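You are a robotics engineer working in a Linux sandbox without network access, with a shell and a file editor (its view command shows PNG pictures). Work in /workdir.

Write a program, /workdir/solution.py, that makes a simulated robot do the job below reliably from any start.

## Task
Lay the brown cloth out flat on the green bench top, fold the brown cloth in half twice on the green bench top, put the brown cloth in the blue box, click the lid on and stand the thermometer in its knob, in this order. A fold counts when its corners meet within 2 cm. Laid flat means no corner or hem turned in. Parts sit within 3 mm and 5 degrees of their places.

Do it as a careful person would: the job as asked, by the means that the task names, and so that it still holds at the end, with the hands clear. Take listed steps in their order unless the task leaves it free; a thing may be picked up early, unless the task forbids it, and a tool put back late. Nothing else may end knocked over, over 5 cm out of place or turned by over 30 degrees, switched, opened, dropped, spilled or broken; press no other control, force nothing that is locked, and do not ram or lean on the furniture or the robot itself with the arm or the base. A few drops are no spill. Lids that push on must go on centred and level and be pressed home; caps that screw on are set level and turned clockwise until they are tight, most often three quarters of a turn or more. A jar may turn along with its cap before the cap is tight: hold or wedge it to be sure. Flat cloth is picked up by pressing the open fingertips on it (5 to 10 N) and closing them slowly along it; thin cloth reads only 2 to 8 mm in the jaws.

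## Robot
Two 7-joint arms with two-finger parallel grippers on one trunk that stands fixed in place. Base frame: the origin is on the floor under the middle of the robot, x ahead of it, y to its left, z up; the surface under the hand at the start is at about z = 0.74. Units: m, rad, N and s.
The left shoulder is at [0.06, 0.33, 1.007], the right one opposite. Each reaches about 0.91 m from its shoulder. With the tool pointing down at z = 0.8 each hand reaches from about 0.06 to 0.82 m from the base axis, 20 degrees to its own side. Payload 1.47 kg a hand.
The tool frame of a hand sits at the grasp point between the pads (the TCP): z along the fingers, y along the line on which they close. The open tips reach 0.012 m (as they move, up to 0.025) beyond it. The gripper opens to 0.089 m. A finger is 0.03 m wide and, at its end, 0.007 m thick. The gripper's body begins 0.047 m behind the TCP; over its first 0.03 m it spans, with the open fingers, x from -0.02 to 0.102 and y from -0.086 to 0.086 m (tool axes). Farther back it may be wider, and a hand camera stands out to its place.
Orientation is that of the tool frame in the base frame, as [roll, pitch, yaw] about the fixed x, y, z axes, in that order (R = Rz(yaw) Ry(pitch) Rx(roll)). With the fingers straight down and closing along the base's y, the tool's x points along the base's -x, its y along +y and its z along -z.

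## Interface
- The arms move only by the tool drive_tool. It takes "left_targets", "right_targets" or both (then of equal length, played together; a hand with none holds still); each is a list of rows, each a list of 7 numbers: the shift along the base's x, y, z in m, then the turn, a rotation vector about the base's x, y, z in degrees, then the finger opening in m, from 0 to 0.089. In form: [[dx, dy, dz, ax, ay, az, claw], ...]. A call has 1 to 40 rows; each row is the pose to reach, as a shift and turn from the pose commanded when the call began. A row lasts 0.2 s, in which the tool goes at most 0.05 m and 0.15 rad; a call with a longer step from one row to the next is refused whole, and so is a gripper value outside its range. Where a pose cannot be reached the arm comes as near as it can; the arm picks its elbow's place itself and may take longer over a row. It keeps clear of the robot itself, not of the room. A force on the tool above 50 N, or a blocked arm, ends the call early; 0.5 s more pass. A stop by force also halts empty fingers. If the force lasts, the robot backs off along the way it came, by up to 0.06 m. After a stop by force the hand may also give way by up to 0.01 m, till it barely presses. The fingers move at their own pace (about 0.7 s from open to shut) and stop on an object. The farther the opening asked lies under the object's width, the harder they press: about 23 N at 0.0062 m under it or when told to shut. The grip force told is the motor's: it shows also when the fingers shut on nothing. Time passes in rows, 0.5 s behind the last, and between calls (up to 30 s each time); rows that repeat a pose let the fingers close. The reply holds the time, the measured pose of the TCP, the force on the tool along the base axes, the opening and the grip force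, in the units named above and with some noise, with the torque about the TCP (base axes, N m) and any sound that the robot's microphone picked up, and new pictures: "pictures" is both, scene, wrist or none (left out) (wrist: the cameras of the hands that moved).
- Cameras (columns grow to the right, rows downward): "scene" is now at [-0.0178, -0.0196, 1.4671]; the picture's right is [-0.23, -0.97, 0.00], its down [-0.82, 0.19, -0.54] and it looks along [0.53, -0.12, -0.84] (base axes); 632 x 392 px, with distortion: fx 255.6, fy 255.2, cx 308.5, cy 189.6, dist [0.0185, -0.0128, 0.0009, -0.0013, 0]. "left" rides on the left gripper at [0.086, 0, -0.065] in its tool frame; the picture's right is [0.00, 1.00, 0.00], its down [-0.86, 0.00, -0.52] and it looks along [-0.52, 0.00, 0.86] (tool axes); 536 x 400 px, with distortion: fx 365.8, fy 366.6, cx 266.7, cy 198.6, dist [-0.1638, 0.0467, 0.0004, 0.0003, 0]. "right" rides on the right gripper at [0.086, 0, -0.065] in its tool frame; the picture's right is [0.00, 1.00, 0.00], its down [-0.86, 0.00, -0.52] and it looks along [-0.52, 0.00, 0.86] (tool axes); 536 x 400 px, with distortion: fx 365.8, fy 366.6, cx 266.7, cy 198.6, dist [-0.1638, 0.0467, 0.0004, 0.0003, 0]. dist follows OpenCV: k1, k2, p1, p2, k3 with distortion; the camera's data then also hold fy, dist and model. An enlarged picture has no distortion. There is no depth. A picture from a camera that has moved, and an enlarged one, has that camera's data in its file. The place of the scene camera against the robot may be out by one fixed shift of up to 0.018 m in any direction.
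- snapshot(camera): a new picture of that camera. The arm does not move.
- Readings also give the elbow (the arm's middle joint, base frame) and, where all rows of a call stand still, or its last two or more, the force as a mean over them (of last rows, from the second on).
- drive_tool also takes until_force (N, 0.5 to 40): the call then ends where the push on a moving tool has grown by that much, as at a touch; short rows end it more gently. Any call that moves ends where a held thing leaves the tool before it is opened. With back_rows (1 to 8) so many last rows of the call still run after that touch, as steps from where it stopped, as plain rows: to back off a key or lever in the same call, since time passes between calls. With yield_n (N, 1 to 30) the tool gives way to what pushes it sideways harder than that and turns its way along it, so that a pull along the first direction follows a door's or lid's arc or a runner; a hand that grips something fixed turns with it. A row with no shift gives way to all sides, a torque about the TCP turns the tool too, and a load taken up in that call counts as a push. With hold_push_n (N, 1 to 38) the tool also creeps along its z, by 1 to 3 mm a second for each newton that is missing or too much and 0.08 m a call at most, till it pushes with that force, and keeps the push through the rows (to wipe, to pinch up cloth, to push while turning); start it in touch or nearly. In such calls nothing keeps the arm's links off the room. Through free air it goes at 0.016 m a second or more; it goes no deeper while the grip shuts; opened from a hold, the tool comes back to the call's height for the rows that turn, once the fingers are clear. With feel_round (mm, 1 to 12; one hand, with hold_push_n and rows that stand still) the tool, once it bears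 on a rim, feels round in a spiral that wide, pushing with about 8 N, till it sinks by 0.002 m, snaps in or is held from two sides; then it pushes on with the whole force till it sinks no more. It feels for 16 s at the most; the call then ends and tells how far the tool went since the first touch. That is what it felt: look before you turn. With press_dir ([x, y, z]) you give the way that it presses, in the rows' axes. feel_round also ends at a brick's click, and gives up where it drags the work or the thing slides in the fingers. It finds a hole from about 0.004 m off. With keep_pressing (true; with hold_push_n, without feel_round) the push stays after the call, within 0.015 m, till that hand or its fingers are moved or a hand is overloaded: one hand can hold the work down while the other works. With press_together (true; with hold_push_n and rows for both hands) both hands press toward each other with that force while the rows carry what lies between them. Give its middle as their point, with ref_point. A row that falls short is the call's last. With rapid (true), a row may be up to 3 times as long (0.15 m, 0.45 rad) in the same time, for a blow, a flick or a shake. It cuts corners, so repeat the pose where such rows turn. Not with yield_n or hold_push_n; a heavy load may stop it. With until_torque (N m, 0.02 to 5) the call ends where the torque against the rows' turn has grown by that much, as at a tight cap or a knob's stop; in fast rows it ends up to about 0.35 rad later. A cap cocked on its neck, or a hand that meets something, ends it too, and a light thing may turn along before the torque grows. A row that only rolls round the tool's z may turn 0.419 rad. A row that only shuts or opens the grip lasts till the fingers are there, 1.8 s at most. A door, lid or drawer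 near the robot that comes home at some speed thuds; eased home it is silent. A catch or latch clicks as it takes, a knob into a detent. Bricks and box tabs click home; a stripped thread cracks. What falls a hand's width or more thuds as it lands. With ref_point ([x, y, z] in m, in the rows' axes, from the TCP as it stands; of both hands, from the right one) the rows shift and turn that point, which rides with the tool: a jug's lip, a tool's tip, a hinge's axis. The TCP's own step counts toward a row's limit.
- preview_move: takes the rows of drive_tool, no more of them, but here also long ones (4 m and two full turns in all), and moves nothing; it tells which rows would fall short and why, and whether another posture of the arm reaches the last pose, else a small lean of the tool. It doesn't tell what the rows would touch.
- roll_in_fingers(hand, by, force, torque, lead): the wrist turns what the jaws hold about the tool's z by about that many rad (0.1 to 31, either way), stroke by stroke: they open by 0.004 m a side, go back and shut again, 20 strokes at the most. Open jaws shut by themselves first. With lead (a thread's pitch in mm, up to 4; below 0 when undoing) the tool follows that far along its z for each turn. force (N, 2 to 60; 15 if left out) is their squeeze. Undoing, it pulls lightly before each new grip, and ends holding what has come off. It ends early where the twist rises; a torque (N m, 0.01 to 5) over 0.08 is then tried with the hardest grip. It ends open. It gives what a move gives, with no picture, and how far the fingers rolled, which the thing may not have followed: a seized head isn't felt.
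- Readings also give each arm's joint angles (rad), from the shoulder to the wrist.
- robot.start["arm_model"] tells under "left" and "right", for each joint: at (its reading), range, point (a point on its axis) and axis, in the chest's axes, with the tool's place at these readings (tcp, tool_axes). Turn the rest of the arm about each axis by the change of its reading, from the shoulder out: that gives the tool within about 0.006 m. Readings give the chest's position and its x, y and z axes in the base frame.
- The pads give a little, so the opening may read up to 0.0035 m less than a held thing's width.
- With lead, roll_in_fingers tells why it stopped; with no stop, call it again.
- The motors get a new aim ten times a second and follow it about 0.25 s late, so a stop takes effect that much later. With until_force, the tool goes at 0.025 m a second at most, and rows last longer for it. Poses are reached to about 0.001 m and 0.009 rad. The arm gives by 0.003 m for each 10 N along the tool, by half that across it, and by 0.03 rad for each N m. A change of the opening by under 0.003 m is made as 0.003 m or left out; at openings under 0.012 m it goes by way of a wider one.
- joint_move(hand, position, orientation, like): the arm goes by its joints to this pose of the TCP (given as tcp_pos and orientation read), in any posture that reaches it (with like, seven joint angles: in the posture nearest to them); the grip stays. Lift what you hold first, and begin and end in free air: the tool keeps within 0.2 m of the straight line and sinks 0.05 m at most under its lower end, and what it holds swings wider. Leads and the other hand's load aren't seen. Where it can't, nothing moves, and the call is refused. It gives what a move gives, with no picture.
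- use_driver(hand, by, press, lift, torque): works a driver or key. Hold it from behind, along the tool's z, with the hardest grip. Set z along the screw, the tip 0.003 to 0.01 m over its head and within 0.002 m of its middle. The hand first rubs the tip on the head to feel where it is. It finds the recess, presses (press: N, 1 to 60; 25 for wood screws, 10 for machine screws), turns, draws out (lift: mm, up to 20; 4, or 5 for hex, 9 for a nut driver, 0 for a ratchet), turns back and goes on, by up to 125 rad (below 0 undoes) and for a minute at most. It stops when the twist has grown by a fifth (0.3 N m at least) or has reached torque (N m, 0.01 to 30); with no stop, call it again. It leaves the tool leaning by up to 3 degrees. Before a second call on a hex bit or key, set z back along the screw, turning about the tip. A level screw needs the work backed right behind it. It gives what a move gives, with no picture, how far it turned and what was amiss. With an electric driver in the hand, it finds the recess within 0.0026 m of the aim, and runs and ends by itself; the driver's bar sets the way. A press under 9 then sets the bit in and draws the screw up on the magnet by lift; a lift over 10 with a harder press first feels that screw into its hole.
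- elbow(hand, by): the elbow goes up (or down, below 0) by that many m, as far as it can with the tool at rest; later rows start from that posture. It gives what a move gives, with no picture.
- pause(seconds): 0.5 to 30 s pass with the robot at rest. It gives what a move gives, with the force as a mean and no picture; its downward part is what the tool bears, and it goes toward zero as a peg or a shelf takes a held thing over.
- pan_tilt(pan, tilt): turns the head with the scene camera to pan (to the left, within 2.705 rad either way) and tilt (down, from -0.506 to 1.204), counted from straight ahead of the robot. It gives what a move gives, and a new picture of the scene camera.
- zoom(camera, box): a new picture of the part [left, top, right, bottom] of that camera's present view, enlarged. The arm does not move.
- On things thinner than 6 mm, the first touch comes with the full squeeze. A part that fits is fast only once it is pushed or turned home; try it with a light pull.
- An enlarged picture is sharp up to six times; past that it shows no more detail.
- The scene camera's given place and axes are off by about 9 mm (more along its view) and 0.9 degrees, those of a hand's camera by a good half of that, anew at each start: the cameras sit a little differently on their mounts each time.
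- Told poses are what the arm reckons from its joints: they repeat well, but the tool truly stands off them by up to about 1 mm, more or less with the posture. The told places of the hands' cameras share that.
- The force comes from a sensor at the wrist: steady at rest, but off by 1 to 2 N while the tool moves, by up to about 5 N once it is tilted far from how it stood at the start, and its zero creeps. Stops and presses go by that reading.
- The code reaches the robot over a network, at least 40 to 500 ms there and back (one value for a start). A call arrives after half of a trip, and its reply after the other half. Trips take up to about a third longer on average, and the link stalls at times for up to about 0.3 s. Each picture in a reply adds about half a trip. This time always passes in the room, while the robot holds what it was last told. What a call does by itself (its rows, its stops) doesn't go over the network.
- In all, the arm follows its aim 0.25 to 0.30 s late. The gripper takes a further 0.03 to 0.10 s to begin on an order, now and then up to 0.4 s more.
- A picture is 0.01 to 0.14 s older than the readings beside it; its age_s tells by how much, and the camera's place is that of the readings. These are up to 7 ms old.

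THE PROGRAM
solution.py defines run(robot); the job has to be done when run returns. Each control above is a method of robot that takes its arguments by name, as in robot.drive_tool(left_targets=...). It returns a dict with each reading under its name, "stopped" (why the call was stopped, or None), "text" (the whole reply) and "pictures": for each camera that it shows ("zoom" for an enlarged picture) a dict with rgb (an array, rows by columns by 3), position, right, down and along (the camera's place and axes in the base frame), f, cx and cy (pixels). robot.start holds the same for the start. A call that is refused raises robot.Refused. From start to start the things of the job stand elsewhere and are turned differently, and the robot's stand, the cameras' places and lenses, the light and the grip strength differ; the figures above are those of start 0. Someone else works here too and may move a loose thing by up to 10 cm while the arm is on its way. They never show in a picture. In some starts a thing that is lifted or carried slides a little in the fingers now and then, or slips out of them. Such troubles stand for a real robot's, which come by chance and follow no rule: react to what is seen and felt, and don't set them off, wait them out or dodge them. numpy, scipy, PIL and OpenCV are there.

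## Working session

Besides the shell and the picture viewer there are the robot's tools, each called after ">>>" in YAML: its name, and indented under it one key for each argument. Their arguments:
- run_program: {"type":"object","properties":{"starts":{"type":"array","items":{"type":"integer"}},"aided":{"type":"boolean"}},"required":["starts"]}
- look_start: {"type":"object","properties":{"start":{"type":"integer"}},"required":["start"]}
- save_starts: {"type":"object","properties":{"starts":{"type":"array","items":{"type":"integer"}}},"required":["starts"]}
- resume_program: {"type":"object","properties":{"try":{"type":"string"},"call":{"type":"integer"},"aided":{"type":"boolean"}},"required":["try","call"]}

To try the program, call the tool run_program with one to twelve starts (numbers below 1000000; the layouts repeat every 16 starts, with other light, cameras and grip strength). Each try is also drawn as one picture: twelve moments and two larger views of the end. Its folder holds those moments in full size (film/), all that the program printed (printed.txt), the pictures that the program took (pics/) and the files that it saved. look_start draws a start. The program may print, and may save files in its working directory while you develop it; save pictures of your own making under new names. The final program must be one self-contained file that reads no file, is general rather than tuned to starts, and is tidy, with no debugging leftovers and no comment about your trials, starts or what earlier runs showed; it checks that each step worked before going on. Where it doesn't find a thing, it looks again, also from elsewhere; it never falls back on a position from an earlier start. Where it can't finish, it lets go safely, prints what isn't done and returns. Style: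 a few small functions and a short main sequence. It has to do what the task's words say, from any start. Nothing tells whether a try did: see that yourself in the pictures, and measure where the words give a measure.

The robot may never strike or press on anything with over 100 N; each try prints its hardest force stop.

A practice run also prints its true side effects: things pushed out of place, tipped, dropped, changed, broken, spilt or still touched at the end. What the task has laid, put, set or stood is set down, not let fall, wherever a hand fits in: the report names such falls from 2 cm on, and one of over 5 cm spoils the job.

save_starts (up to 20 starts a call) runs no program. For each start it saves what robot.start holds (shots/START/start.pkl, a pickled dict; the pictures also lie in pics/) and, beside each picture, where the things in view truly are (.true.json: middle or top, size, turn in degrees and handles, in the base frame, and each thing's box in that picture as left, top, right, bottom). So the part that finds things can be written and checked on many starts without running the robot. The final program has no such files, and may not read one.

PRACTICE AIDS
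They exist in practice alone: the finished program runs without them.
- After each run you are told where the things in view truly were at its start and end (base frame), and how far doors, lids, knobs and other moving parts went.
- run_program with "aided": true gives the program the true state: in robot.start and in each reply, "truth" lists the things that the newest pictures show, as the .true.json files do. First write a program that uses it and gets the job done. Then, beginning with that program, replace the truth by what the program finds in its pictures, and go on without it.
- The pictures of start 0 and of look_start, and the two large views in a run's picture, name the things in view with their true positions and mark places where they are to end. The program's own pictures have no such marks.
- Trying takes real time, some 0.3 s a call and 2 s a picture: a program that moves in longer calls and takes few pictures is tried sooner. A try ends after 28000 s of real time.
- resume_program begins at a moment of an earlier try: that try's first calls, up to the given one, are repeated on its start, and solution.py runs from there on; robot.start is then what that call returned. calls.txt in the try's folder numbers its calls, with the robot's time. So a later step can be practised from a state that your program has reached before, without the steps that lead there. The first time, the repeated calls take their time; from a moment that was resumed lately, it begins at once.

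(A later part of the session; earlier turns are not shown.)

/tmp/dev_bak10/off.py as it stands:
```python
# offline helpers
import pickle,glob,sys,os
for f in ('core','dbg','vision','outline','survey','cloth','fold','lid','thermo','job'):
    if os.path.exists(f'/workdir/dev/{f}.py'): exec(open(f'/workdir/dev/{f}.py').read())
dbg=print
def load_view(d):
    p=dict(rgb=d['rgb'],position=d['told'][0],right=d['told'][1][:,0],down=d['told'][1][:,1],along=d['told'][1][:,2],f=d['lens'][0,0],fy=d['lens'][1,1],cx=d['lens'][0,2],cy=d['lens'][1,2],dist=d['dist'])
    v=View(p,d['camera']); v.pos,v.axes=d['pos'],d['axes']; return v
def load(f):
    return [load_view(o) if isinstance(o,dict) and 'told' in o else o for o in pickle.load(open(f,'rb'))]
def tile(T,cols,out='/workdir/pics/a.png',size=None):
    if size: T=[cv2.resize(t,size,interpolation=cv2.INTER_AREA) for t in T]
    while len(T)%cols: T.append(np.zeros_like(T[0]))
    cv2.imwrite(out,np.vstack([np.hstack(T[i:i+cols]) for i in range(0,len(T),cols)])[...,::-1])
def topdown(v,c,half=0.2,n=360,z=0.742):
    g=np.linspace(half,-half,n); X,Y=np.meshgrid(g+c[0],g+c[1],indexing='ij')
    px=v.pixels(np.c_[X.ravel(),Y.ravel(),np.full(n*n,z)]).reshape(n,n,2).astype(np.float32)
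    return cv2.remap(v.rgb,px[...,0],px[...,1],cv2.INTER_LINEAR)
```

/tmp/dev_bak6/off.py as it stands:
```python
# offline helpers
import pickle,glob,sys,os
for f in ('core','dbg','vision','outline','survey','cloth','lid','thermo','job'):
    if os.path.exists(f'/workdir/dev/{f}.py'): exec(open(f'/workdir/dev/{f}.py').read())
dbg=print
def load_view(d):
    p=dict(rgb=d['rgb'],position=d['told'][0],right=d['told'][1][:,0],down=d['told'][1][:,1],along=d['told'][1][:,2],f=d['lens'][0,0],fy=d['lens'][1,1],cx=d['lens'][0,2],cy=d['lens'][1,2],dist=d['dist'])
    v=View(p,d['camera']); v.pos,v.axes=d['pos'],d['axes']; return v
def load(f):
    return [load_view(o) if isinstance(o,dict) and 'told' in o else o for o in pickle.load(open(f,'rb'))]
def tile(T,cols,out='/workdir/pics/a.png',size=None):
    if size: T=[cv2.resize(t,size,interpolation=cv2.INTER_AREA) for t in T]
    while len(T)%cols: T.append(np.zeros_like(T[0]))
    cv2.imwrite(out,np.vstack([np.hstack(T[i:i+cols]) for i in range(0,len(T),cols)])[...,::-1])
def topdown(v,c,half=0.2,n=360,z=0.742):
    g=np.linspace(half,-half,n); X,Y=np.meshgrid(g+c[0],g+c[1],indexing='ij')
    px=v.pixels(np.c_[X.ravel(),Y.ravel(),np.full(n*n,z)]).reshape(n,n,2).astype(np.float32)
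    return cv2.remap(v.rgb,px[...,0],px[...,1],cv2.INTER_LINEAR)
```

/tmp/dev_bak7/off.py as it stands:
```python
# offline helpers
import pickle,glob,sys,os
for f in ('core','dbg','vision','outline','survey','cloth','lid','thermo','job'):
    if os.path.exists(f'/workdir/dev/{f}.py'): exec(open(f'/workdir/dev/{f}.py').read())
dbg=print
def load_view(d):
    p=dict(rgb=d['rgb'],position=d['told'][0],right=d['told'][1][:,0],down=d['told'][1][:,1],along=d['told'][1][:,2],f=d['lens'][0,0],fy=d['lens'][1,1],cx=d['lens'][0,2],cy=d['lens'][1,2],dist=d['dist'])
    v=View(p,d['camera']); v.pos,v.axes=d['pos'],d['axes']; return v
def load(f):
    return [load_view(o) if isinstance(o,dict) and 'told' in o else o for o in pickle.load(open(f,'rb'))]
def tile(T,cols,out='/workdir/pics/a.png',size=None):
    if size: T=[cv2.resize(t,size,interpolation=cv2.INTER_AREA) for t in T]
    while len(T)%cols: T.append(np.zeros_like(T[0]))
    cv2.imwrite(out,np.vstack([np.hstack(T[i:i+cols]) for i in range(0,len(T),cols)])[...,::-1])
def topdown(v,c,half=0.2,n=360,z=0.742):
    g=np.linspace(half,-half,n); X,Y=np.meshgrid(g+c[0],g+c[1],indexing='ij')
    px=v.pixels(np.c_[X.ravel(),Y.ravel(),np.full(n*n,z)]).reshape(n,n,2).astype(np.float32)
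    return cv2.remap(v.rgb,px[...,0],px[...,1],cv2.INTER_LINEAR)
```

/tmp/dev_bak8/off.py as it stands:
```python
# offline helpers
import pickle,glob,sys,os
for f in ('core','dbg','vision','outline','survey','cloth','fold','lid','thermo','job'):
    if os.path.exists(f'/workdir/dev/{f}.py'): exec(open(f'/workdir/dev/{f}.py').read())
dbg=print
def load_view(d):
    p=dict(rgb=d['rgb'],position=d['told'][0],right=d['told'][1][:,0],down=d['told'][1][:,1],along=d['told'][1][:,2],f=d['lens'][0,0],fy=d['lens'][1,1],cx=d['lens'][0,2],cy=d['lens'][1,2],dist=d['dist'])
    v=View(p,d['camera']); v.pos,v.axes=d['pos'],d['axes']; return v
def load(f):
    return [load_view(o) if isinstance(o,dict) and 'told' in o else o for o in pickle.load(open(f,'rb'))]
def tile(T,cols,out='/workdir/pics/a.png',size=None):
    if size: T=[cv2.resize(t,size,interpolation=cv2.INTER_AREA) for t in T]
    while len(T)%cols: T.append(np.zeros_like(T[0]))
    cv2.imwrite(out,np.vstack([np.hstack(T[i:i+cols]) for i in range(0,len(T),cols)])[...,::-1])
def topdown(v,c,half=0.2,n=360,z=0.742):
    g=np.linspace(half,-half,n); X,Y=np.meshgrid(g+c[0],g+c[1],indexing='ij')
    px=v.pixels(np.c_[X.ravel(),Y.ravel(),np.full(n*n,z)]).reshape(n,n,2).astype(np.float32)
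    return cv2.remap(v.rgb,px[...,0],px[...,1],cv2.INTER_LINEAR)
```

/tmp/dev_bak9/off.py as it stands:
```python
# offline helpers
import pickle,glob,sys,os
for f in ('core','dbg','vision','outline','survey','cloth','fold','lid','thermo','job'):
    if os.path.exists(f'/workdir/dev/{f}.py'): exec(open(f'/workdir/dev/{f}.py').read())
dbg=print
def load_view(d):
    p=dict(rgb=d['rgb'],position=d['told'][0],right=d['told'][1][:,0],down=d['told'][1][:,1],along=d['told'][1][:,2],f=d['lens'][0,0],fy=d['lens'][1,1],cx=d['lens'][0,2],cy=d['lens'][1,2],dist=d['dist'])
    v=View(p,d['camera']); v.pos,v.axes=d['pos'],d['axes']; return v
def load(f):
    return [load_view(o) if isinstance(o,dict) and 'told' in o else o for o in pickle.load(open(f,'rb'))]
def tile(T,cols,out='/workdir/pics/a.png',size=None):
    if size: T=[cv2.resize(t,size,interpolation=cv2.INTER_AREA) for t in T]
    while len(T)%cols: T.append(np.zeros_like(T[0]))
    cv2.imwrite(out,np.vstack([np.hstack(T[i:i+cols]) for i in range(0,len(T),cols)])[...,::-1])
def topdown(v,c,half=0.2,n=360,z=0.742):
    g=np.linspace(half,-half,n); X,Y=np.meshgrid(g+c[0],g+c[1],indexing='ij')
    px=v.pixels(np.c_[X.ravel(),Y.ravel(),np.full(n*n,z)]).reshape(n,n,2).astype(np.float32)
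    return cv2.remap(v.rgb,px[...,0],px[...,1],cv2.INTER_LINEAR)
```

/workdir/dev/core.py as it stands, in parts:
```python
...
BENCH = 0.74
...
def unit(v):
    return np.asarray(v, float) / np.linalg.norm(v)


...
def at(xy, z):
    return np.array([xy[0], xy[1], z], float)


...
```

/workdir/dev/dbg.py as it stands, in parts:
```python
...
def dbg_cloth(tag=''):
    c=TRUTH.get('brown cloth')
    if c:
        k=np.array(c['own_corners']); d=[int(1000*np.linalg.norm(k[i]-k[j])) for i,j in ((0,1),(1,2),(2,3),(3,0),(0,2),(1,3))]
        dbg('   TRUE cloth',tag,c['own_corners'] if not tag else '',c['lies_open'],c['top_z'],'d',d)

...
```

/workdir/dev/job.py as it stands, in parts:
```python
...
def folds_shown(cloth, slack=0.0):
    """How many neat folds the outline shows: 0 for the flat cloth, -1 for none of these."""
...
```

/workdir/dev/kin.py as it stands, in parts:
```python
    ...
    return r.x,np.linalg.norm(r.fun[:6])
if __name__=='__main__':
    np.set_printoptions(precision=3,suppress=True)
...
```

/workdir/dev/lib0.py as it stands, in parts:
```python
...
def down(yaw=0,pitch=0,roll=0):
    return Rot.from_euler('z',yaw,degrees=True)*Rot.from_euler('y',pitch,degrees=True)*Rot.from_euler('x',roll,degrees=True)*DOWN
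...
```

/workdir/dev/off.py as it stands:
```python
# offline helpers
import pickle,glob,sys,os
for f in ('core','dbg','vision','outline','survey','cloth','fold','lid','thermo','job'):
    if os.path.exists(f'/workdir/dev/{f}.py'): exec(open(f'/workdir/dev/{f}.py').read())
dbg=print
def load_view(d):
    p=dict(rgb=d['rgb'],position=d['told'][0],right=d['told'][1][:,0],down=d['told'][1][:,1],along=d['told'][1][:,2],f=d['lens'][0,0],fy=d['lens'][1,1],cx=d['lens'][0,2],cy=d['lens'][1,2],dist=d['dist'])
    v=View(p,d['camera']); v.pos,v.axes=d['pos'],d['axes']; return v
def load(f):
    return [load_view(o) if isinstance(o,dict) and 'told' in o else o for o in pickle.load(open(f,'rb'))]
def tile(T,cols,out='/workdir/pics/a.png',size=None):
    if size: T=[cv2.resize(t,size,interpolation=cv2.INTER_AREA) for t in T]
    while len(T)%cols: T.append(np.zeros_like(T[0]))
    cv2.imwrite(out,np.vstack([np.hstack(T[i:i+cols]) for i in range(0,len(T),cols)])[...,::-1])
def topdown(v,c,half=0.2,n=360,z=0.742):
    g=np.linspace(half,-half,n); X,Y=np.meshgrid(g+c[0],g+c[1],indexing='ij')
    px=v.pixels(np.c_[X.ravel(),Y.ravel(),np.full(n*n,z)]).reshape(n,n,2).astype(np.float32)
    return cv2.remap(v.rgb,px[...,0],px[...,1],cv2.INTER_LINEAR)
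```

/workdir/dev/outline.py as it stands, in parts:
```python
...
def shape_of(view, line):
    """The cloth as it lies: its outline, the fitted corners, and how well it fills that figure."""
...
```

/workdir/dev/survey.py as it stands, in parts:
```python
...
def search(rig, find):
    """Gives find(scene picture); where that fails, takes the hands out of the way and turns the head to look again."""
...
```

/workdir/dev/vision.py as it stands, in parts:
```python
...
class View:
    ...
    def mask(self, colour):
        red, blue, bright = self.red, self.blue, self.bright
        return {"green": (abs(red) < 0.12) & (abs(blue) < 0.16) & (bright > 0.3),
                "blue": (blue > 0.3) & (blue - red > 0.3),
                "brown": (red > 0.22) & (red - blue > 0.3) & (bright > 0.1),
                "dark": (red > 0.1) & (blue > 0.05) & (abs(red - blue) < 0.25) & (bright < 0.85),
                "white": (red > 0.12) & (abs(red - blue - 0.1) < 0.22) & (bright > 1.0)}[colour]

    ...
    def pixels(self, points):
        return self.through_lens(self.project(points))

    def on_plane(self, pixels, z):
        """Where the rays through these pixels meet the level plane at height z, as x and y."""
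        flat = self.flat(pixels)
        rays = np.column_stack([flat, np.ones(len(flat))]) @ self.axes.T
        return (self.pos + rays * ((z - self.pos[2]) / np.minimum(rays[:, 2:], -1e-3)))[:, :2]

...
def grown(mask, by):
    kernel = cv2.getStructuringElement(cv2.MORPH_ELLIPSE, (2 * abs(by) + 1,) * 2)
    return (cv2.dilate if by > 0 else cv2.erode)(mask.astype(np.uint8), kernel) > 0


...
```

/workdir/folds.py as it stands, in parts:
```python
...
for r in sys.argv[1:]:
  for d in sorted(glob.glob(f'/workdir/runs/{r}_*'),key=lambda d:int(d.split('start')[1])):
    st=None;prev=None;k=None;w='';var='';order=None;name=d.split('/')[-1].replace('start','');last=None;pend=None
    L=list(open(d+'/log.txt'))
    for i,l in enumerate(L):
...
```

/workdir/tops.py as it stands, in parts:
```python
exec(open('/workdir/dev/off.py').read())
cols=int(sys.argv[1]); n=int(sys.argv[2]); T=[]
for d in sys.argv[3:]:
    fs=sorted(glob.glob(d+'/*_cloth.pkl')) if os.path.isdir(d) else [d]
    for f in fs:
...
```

```bash
cd /workdir && cat > /tmp/post2.py <<'E'
exec(open('/workdir/dev/off.py').read())
import ast
dbg=lambda *a:None
def states(runs,stage):
  for r in runs:
    for d in sorted(glob.glob(f'/workdir/runs/{r}_*'),key=lambda d:int(d.split('start')[1])):
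        L=open(d+'/log.txt').read().split('SEEN')[1:]; F=sorted(glob.glob(d+'/*_cloth.pkl'))
        for k in range(1,min(len(L),len(F))):
            st=re.search(r'STAGE (\S+)',L[k-1])
            if st and int(st[1])==stage and 'FAILED' not in L[k-1]:
                v,line,tr=load(F[k])
                yield d.split('/')[-1].replace('start','')+'#%d'%(k+1),v,line,tr
def seams(view,line):
    scale = view.lens[0, 0] / np.linalg.norm(view.pos - at(line.mean(0), BENCH)) / 1000
    shade = np.log(view.rgb[..., 0].astype(np.float32) + 4)
    fine=cv2.GaussianBlur(shade,(0,0),0.6*scale)-cv2.GaussianBlur(shade,(0,0),1.6*scale)
    return abs(fine)*grown(view.mask("brown"), -int(4*scale))
if __name__=='__main__':
  T=[]
  for name,v,line,tr in states(sys.argv[2:],int(sys.argv[1])):
    c=shape_of(v,line)
    if folds_shown(c,0.004)!=int(sys.argv[1])+1: continue
    k=np.array(tr['own_corners']); D=np.linalg.norm(k[:,None]-k,axis=2).max()
    mid=(line.max(0)+line.min(0))/2; n=240; half=0.1*(2-int(sys.argv[1]))
    im=topdown(v,mid,half,n); im=np.clip((im.astype(float)-25)*1.4,0,255).astype(np.uint8)
    s=seams(v,line); rgb=v.rgb; v.rgb=np.clip(s/0.06*255,0,255).astype(np.uint8)[...,None].repeat(3,2); e=topdown(v,mid,half,n); v.rgb=rgb
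    e[e[...,0]>0.025/0.06*255]=(255,60,60)
    cv2.putText(im,'%s %d'%(name,D*1000),(3,12),0,0.45,(255,255,0),1); T+=[im,e]
  tile(T,8)
E
python3 /tmp/post2.py 1 047 049 051 052 053
```

```text
(no output)
```

View /workdir/pics/a.png

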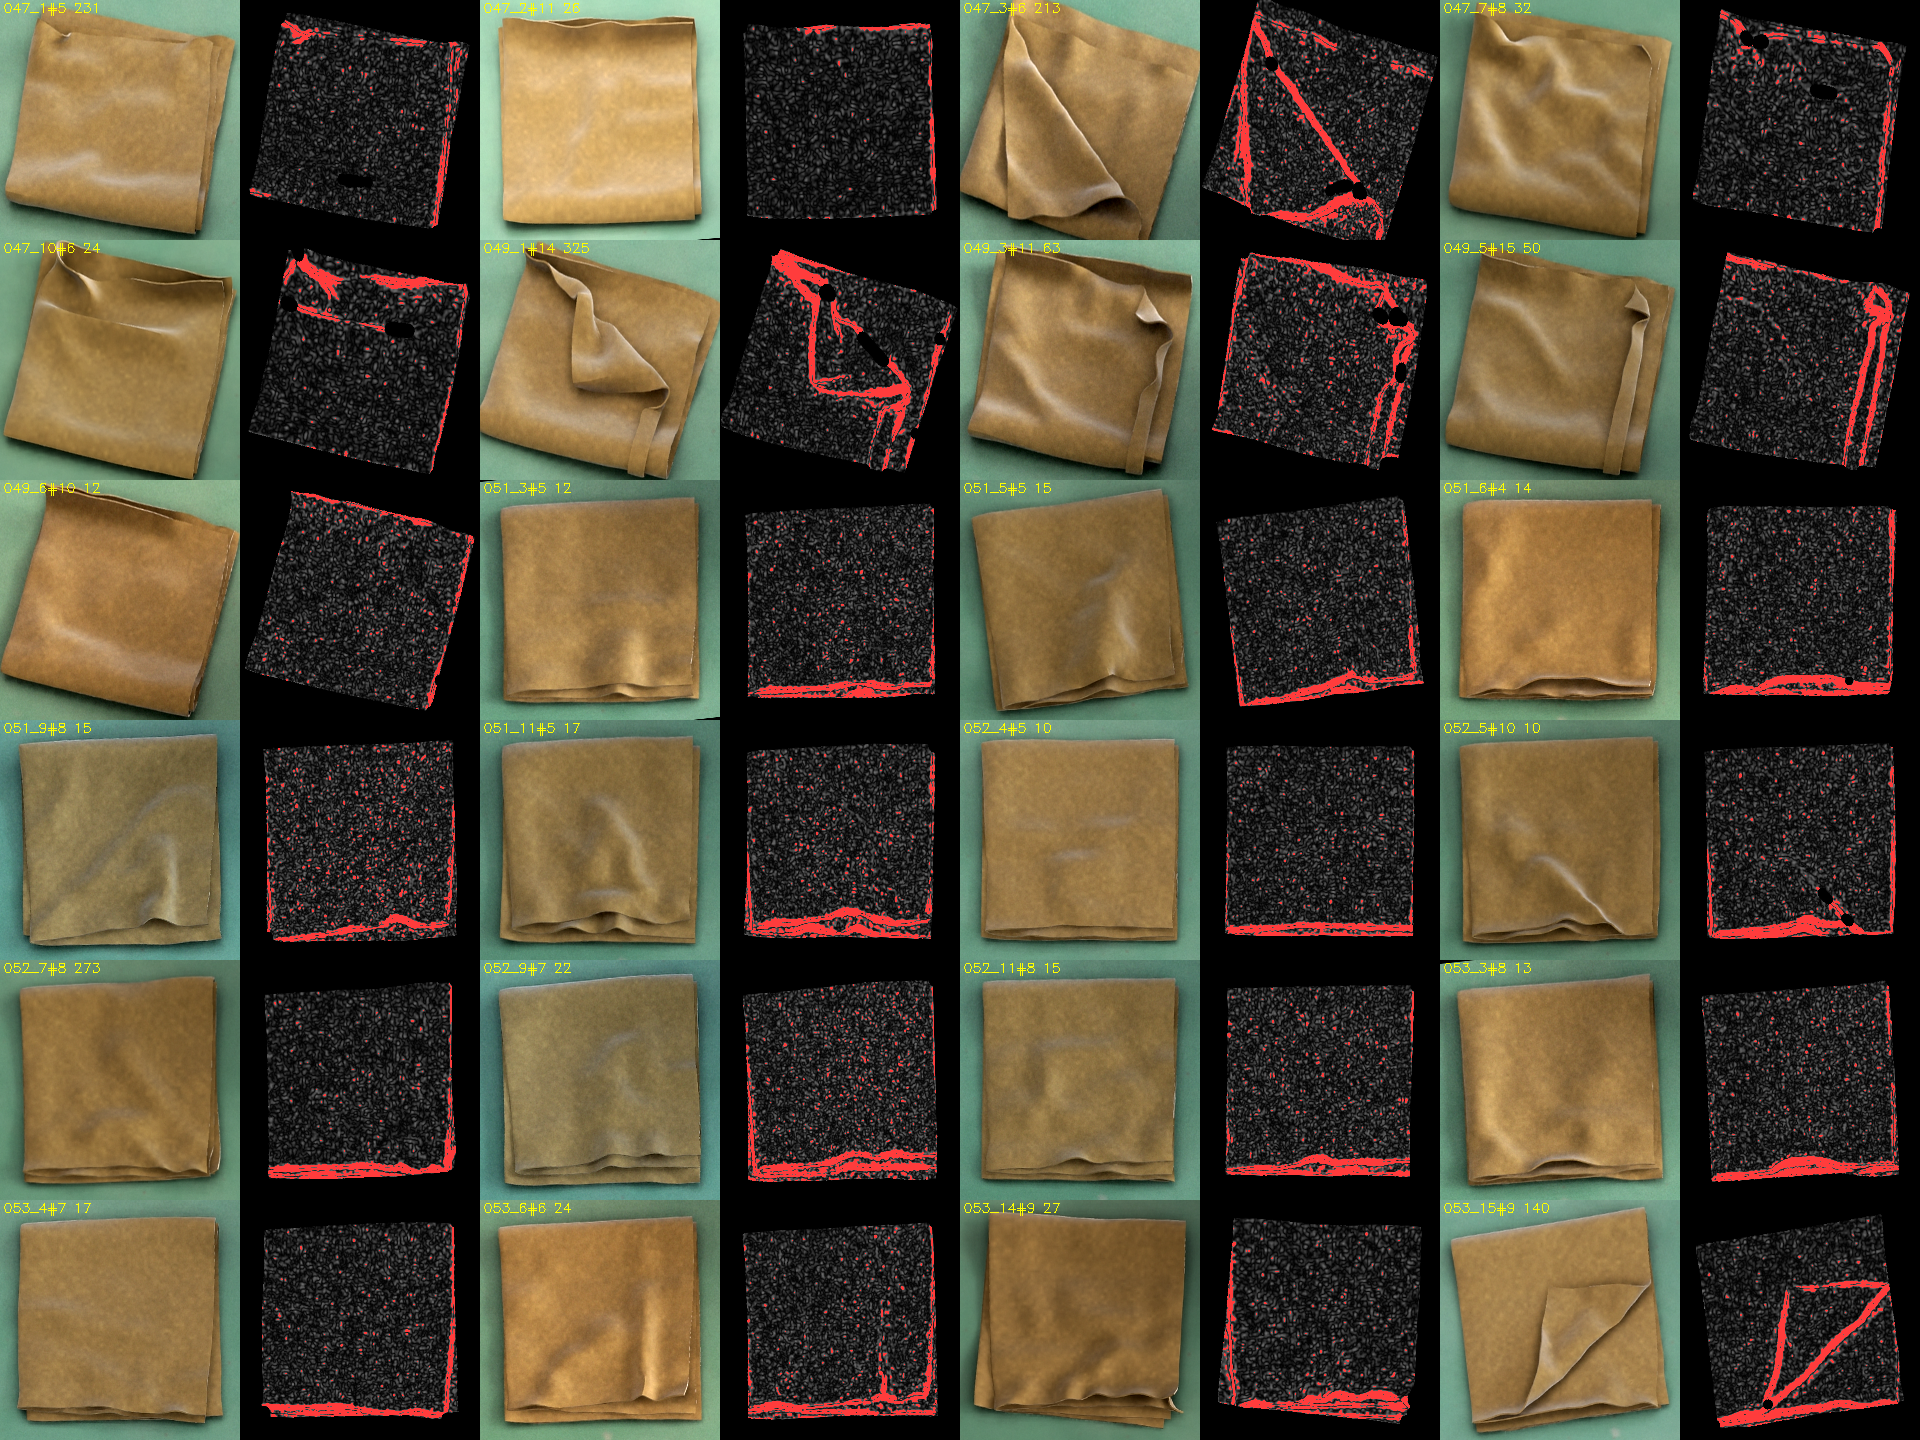

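```bash
cd /workdir && cat > /tmp/post3.py <<'E'
exec(open('/tmp/post2.py').read().split("if __name__")[0])
def seam_map(view, corner, one, other):
    """Sharp lines in the cloth, on a millimetre grid that starts at a corner and runs along its two edges."""
    grid = corner + np.mgrid[:160, :160].reshape(2, -1).T @ np.array([one, other]) / 1000
    where = view.pixels(np.column_stack([grid, np.full(len(grid), BENCH + 0.002)])).reshape(160, 160, 2).astype(np.float32)
    shade = cv2.remap(np.log(cv2.GaussianBlur(view.rgb[..., 0].astype(np.float32),(0,0),0.8) + 4), where[..., 0], where[..., 1], cv2.INTER_LINEAR)
    return cv2.GaussianBlur(shade, (0, 0), 0.5) - cv2.GaussianBlur(shade, (0, 0), 1.6)
T=[]
for name,v,line,tr in states(sys.argv[1:],1):
    c=shape_of(v,line)
    if folds_shown(c,0.004)!=2: continue
    k=np.array(tr['own_corners']); D=np.linalg.norm(k[:,None]-k,axis=2).max()
    i=np.argmin(c.corners.sum(1))
    s=seam_map(v,c.corners[i],unit(c.corners[i-3]-c.corners[i]),unit(c.corners[i-1]-c.corners[i]))
    along=abs(cv2.blur(s,(7,1))); down=abs(cv2.blur(s,(1,7)))
    noise=np.median(abs(s[40:140,40:140]))
    a=along[:50,14:28].mean(1); b=down[28:45,:35].mean(0)
    out=[]
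    for thr in (0.02,0.03):
        out.append((int(np.flatnonzero(np.r_[1,a]>thr).max()),int(np.flatnonzero(np.r_[1,b]>thr).max())))
    deep=cv2.blur(abs(s),(4,4))[32:140,20:140]
    print(name,int(D*1000),out,[int(np.hypot(*o)) for o in out],'noise %.4f'%noise,'deep',[(int((deep>t).sum())) for t in (0.025,0.035,0.05)])
    im=cv2.resize(np.clip(128+s[:60,:60][::-1,::-1]*1500,0,255).astype(np.uint8),(240,240))[...,None].repeat(3,2)
    cv2.putText(im,'%s %d'%(name,D*1000),(3,12),0,0.45,(255,255,0),1); T.append(im)
    for p in k: 
        q=v.on_plane(v.pixels([p]),0.742)[0]-c.corners[i]; xy=np.linalg.solve(np.array([unit(c.corners[i-3]-c.corners[i]),unit(c.corners[i-1]-c.corners[i])]).T,q)*4000
        cv2.circle(im,(int(240-xy[1]),int(240-xy[0])),3,(255,0,0),-1)
tile(T,8)
E
python3 /tmp/post3.py 051 052 053
```

```text
051_3#5 12 [(17, 7), (16, 7)] [18, 17] noise 0.0065 deep [0, 0, 0]
051_5#5 15 [(13, 13), (10, 13)] [18, 16] noise 0.0065 deep [0, 0, 0]
051_6#4 14 [(15, 8), (15, 1)] [17, 15] noise 0.0062 deep [0, 0, 0]
051_9#8 15 [(18, 11), (16, 11)] [21, 19] noise 0.0078 deep [11, 0, 0]
051_11#5 17 [(19, 9), (18, 8)] [21, 19] noise 0.0072 deep [0, 0, 0]
052_4#5 10 [(14, 6), (14, 1)] [15, 14] noise 0.0064 deep [0, 0, 0]
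052_5#10 10 [(7, 8), (6, 8)] [10, 10] noise 0.0067 deep [86, 51, 14]
052_7#8 273 [(12, 12), (11, 11)] [16, 15] noise 0.0057 deep [0, 0, 0]
052_9#7 22 [(25, 4), (25, 4)] [25, 25] noise 0.0075 deep [0, 0, 0]
052_11#8 15 [(18, 4), (18, 4)] [18, 18] noise 0.0071 deep [0, 0, 0]
053_3#8 13 [(13, 9), (11, 7)] [15, 13] noise 0.0067 deep [0, 0, 0]
053_4#7 17 [(7, 13), (7, 13)] [14, 14] noise 0.0060 deep [0, 0, 0]
053_6#6 24 [(23, 13), (22, 13)] [26, 25] noise 0.0068 deep [51, 21, 5]
053_14#9 27 [(29, 4), (28, 3)] [29, 28] noise 0.0059 deep [0, 0, 0]
053_15#9 140 [(9, 3), (8, 1)] [9, 8] noise 0.0067 deep [1377, 1082, 805]
```

View /workdir/pics/a.png

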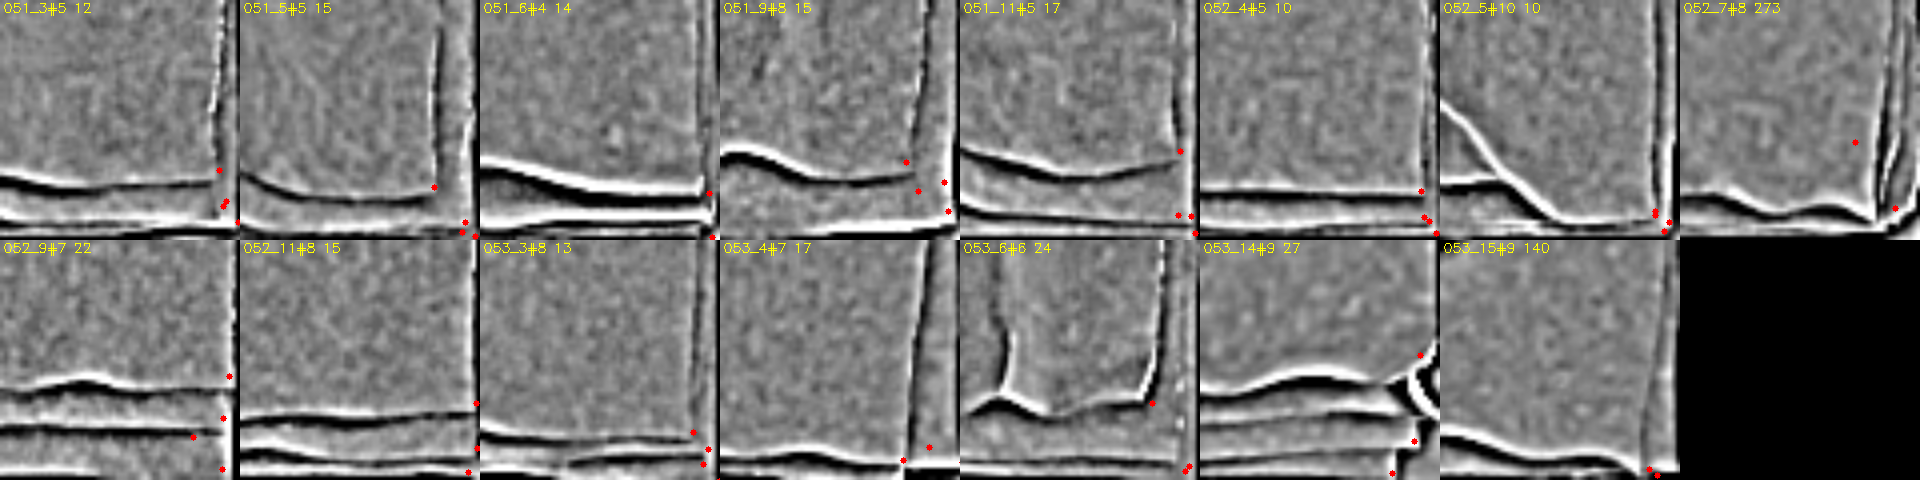

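```bash
cd /workdir && wc -l dev/*.py && cat mk.sh && cat dev/core.py
```

```text
    37 dev/_e.py
   458 dev/cloth.py
   139 dev/cloth_old.py
   212 dev/core.py
    45 dev/dbg.py
    25 dev/e1.py
    12 dev/e10.py
     9 dev/e11.py
    23 dev/e12.py
    26 dev/e13.py
    36 dev/e14.py
     6 dev/e15.py
    11 dev/e16.py
    24 dev/e17.py
    26 dev/e18.py
    22 dev/e19.py
    30 dev/e2.py
    22 dev/e3.py
    33 dev/e4.py
    23 dev/e5.py
    27 dev/e6.py
    27 dev/e7.py
    20 dev/e8.py
    40 dev/e9.py
    90 dev/fold.py
   141 dev/job.py
    33 dev/kin.py
    67 dev/lib0.py
   141 dev/lid.py
    11 dev/m1.py
    11 dev/m2.py
    37 dev/m3.py
    18 dev/off.py
   106 dev/outline.py
   132 dev/survey.py
    29 dev/t_cal.py
    30 dev/t_cal2.py
    13 dev/t_tips.py
   167 dev/thermo.py
   145 dev/vision.py
    17 dev/x1.py
  2521 total
#!/bin/bash
# mk.sh main [run-with-state]
cd /workdir; cat dev/core.py dev/dbg.py dev/vision.py dev/outline.py dev/survey.py dev/cloth.py dev/fold.py dev/lid.py dev/thermo.py dev/job.py dev/$1.py > solution.py
if [ -n "$2" ]; then python3 - "$2" <<'P'
import sys
st=[l[6:].strip() for l in open(f'/workdir/runs/{sys.argv[1]}/log.txt') if l.startswith('STATE')][-1]
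s=open('/workdir/solution.py').read().replace('__S__',st); open('/workdir/solution.py','w').write(s)
P
fi
python3 -c "import solution"; date
import contextlib
import itertools
import re
import cv2
import numpy as np
from types import SimpleNamespace
from scipy.ndimage import gaussian_filter1d, maximum_filter1d
from scipy.optimize import least_squares
from scipy.spatial.transform import Rotation as Rot

BENCH = 0.74
SIDE = {"left": 1, "right": -1}          # the sign of y on each hand's own side
SHOULDER = {hand: np.array([0.06, 0.33 * sign]) for hand, sign in SIDE.items()}
OPEN = 0.089
UP = np.array([0, 0, 1.0])
HOME_JOINTS = [0.6, -0.75, -0.6, 2.15, -0.4, 1.6, -1.5]
DOWN = Rot.from_euler("xyz", [np.pi, 0, np.pi])


class Failed(Exception):
    """A step could not be done."""


def unit(v):
    return np.asarray(v, float) / np.linalg.norm(v)


def heading(v):
    return np.degrees(np.arctan2(v[1], v[0]))


def direction(angle):
    return np.array([np.cos(np.radians(angle)), np.sin(np.radians(angle))])


def across(v):
    return np.array([-v[1], v[0]])


def wrapped(angle, period=360):
    return (angle + period / 2) % period - period / 2


def at(xy, z):
    return np.array([xy[0], xy[1], z], float)


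# ------------------------------------------------------------------ motion

class Pose:
    """A hand's place, yaw (0: camera toward the robot), lean of the fingers (degrees along x, y) and opening."""

    def __init__(self, pos, yaw, lean=(0, 0), grip=OPEN):
        self.pos, self.yaw, self.lean, self.grip = np.array(pos, float), yaw, np.array(lean, float), grip

    def but(self, **changes):
        return Pose(**{**vars(self), **changes})

    def moved(self, shift, **changes):
        return self.but(pos=self.pos + shift, **changes)

    def toward(self, other, part):
        return Pose(**{k: v + part * (vars(other)[k] - v) for k, v in vars(self).items()})

    @property
    def rot(self):
        swing = Rot.from_rotvec([self.lean[1], -self.lean[0], 0], degrees=True)
        return swing * Rot.from_euler("z", self.yaw, degrees=True) * DOWN

    def point(self, local):
        """Where a point given in the tool's axes is."""
        return self.pos + self.rot.apply(local)

    def placing(self, local, goal):
        """This pose shifted so that a point given in the tool's axes is at the goal."""
        return self.moved(goal - self.point(local))


def leaning(point, yaw, lean, grip, depth):
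    """The pose with this point so far beyond the TCP, the fingers leaning by so much toward the camera's side."""
    return Pose(point, yaw, lean * direction(yaw + 180), grip).placing([0, 0, depth], point)


def wrist_yaw(hand, yaw):
    """The same yaw, within the range through which this wrist turns freely."""
    middle = 150 * SIDE[hand]
    return wrapped(yaw - middle) + middle


def stretch_of(hand, point):
    return np.linalg.norm(point[:2] - SHOULDER[hand])


def reach_lean(hand, point):
    """How far the fingers must point away from the shoulder to reach a point."""
    upright = 0.69 - 2.0 * max(point[2] - 0.9, 0) ** 2
    return unit(point[:2] - SHOULDER[hand]) * np.clip((stretch_of(hand, point) - upright) / 0.0038, 0, 45)


def above(hand, pose):
    """The pose from which the hand comes down to this one."""
    pos = at(pose.pos, max(pose.pos[2], 0.925))
    return pose.but(pos=pos, lean=max(pose.lean, reach_lean(hand, pos), key=np.linalg.norm))


def pose_of(hand, pos, rot, grip=OPEN):
    z = rot.apply([0, 0, 1])
    lean = z[:2] / max(np.linalg.norm(z[:2]), 1e-9) * np.degrees(np.arctan2(np.linalg.norm(z[:2]), -z[2]))
    twist = Pose(pos, 0, lean).rot.inv() * rot
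    return Pose(pos, wrist_yaw(hand, -np.degrees(twist.as_rotvec()[2])), lean, grip)


class Rig:
    """Moves the hands through absolute poses, takes pictures and keeps the newest readings."""

    def __init__(self, robot):
        self.robot, self.last, self.sounds = robot, robot.start, []
        self.grip = {hand: OPEN for hand in SIDE}
        self.mounts = {camera: np.zeros(6) for camera in ("left", "right", "scene")}

    def call(self, name, **args):
        self.last = {**self.last, **getattr(self.robot, name)(**args)}
        self.sounds += [line for line in self.last["text"].splitlines() if line.startswith("heard")]
        dbg_call(self, name, args)  #DBG
        return self.last

    def pose(self, hand):
        rot = Rot.from_euler("xyz", self.last[hand + "_orientation"])
        return pose_of(hand, self.last[hand + "_tcp_pos"], rot, self.grip[hand])

    def force(self, hand):
        return np.array(self.last[hand + "_contact_force"], float)

    def width(self, hand):
        return self.last[hand + "_grip_width"]

    def steps(self, paths, step, turn):
        """Cuts equally long lists of poses, one for each hand, into short steps; the present poses come first."""
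        paths = {h: [self.pose(h)] + (p if isinstance(p, list) else [p]) for h, p in paths.items()}
        steps = [{h: p[0] for h, p in paths.items()}]
        for k in range(1, len(next(iter(paths.values())))):
            legs = {h: (p[k - 1], p[k]) for h, p in paths.items()}
            count = int(max(1 + max(np.linalg.norm(b.pos - a.pos) / step,
                                    np.radians(abs(b.yaw - a.yaw) + np.linalg.norm(b.lean - a.lean)) / turn)
                            for a, b in legs.values()))
            steps += [{h: a.toward(b, (i + 1) / count) for h, (a, b) in legs.items()} for i in range(count)]
        return steps

    def targets(self, steps):
        return {h + "_targets": [self.row(origin, s[h]) for s in steps[1:]] for h, origin in steps[0].items()}

    def move(self, paths, step=0.04, turn=0.14, rest=0, **options):
        """Moves the hands through their poses, also past one that they only just miss; gives the reason if it is stopped."""
        steps = self.steps(paths, step, turn)
        steps += steps[-1:] * rest
        while len(steps) > 1:
            self.grip.update({h: p.grip for h, p in steps[:41][-1].items()})
            reply = self.call("drive_tool", **self.targets(steps[:41]), **options)
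            short = re.search(r"row (\d+): .* short by ([\d.]+) m", reply["text"])
            left = steps[1 + (int(short[1]) if short else 40):]
            if reply["stopped"] or not left or short and float(short[2]) > 0.015:
                break
            steps = self.steps({h: [s[h] for s in left] for h in paths}, step, turn)
        return self.last["stopped"]

    def reaches(self, paths):
        """Whether the arms could follow these paths."""
        text = self.robot.preview_move(**self.targets(self.steps(paths, 0.15, 0.8)))["text"]
        dbg("   PREVIEW", text[:300].replace("\n", " "))  #DBG
        return all(float(short) < 0.004 for short in re.findall(r"short by ([\d.]+) m", text))

    @staticmethod
    def row(origin, pose):
        turn = (pose.rot * origin.rot.inv()).as_rotvec(degrees=True)
        return [float(v) for v in (*(pose.pos - origin.pos), *turn, np.clip(pose.grip, 0, OPEN))]

    def home(self, hand):
        return Pose([0.35, 0.44 * SIDE[hand], 1.1], 90 * SIDE[hand])

    def reset_posture(self, hand):
        goal = self.home(hand)
        with contextlib.suppress(self.robot.Refused):
            self.call("joint_move", hand=hand, position=goal.pos.tolist(),
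                      orientation=goal.rot.as_euler("xyz").tolist(), like=HOME_JOINTS)

    def look(self, camera):
        return View(self.call("snapshot", camera=camera)["pictures"][camera], camera, self.mounts[camera])

    def zoom(self, view, points):
        """An enlarged picture of the part of a present view that shows these points."""
        pixels, size = view.pixels(points), view.rgb.shape[1::-1]
        low, high = np.clip(pixels.min(0), 0, np.subtract(size, 40)), np.clip(pixels.max(0), 40, size)
        picture = self.call("zoom", camera=view.camera, box=[int(v) for v in (*low, *high)])["pictures"]["zoom"]
        return View(picture, view.camera, self.mounts[view.camera])

    def go(self, paths, **options):
        """A move that has to arrive."""
        if self.move(paths, **options):
            raise Failed("a move was cut short: " + self.last["stopped"])
        for hand, path in paths.items():
            if np.linalg.norm(self.pose(hand).pos - (path[-1] if isinstance(path, list) else path).pos) > 0.018:
                raise Failed("the %s hand fell short of its aim" % hand)

    def park(self, *hands):
        """Raises the hands and takes them out of the scene camera's view, in their home posture."""
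        hands = hands or SIDE
        self.move({h: [above(h, self.pose(h)), self.home(h)] for h in hands}, step=0.048)
        for hand in hands:
            if np.linalg.norm(self.pose(hand).pos - self.home(hand).pos) > 0.02:
                self.move({hand: [above(hand, self.pose(hand)), self.home(hand)]})
            if np.abs(np.subtract(self.last[hand + "_joint angles"], HOME_JOINTS)).max() > 0.3:
                self.reset_posture(hand)
```

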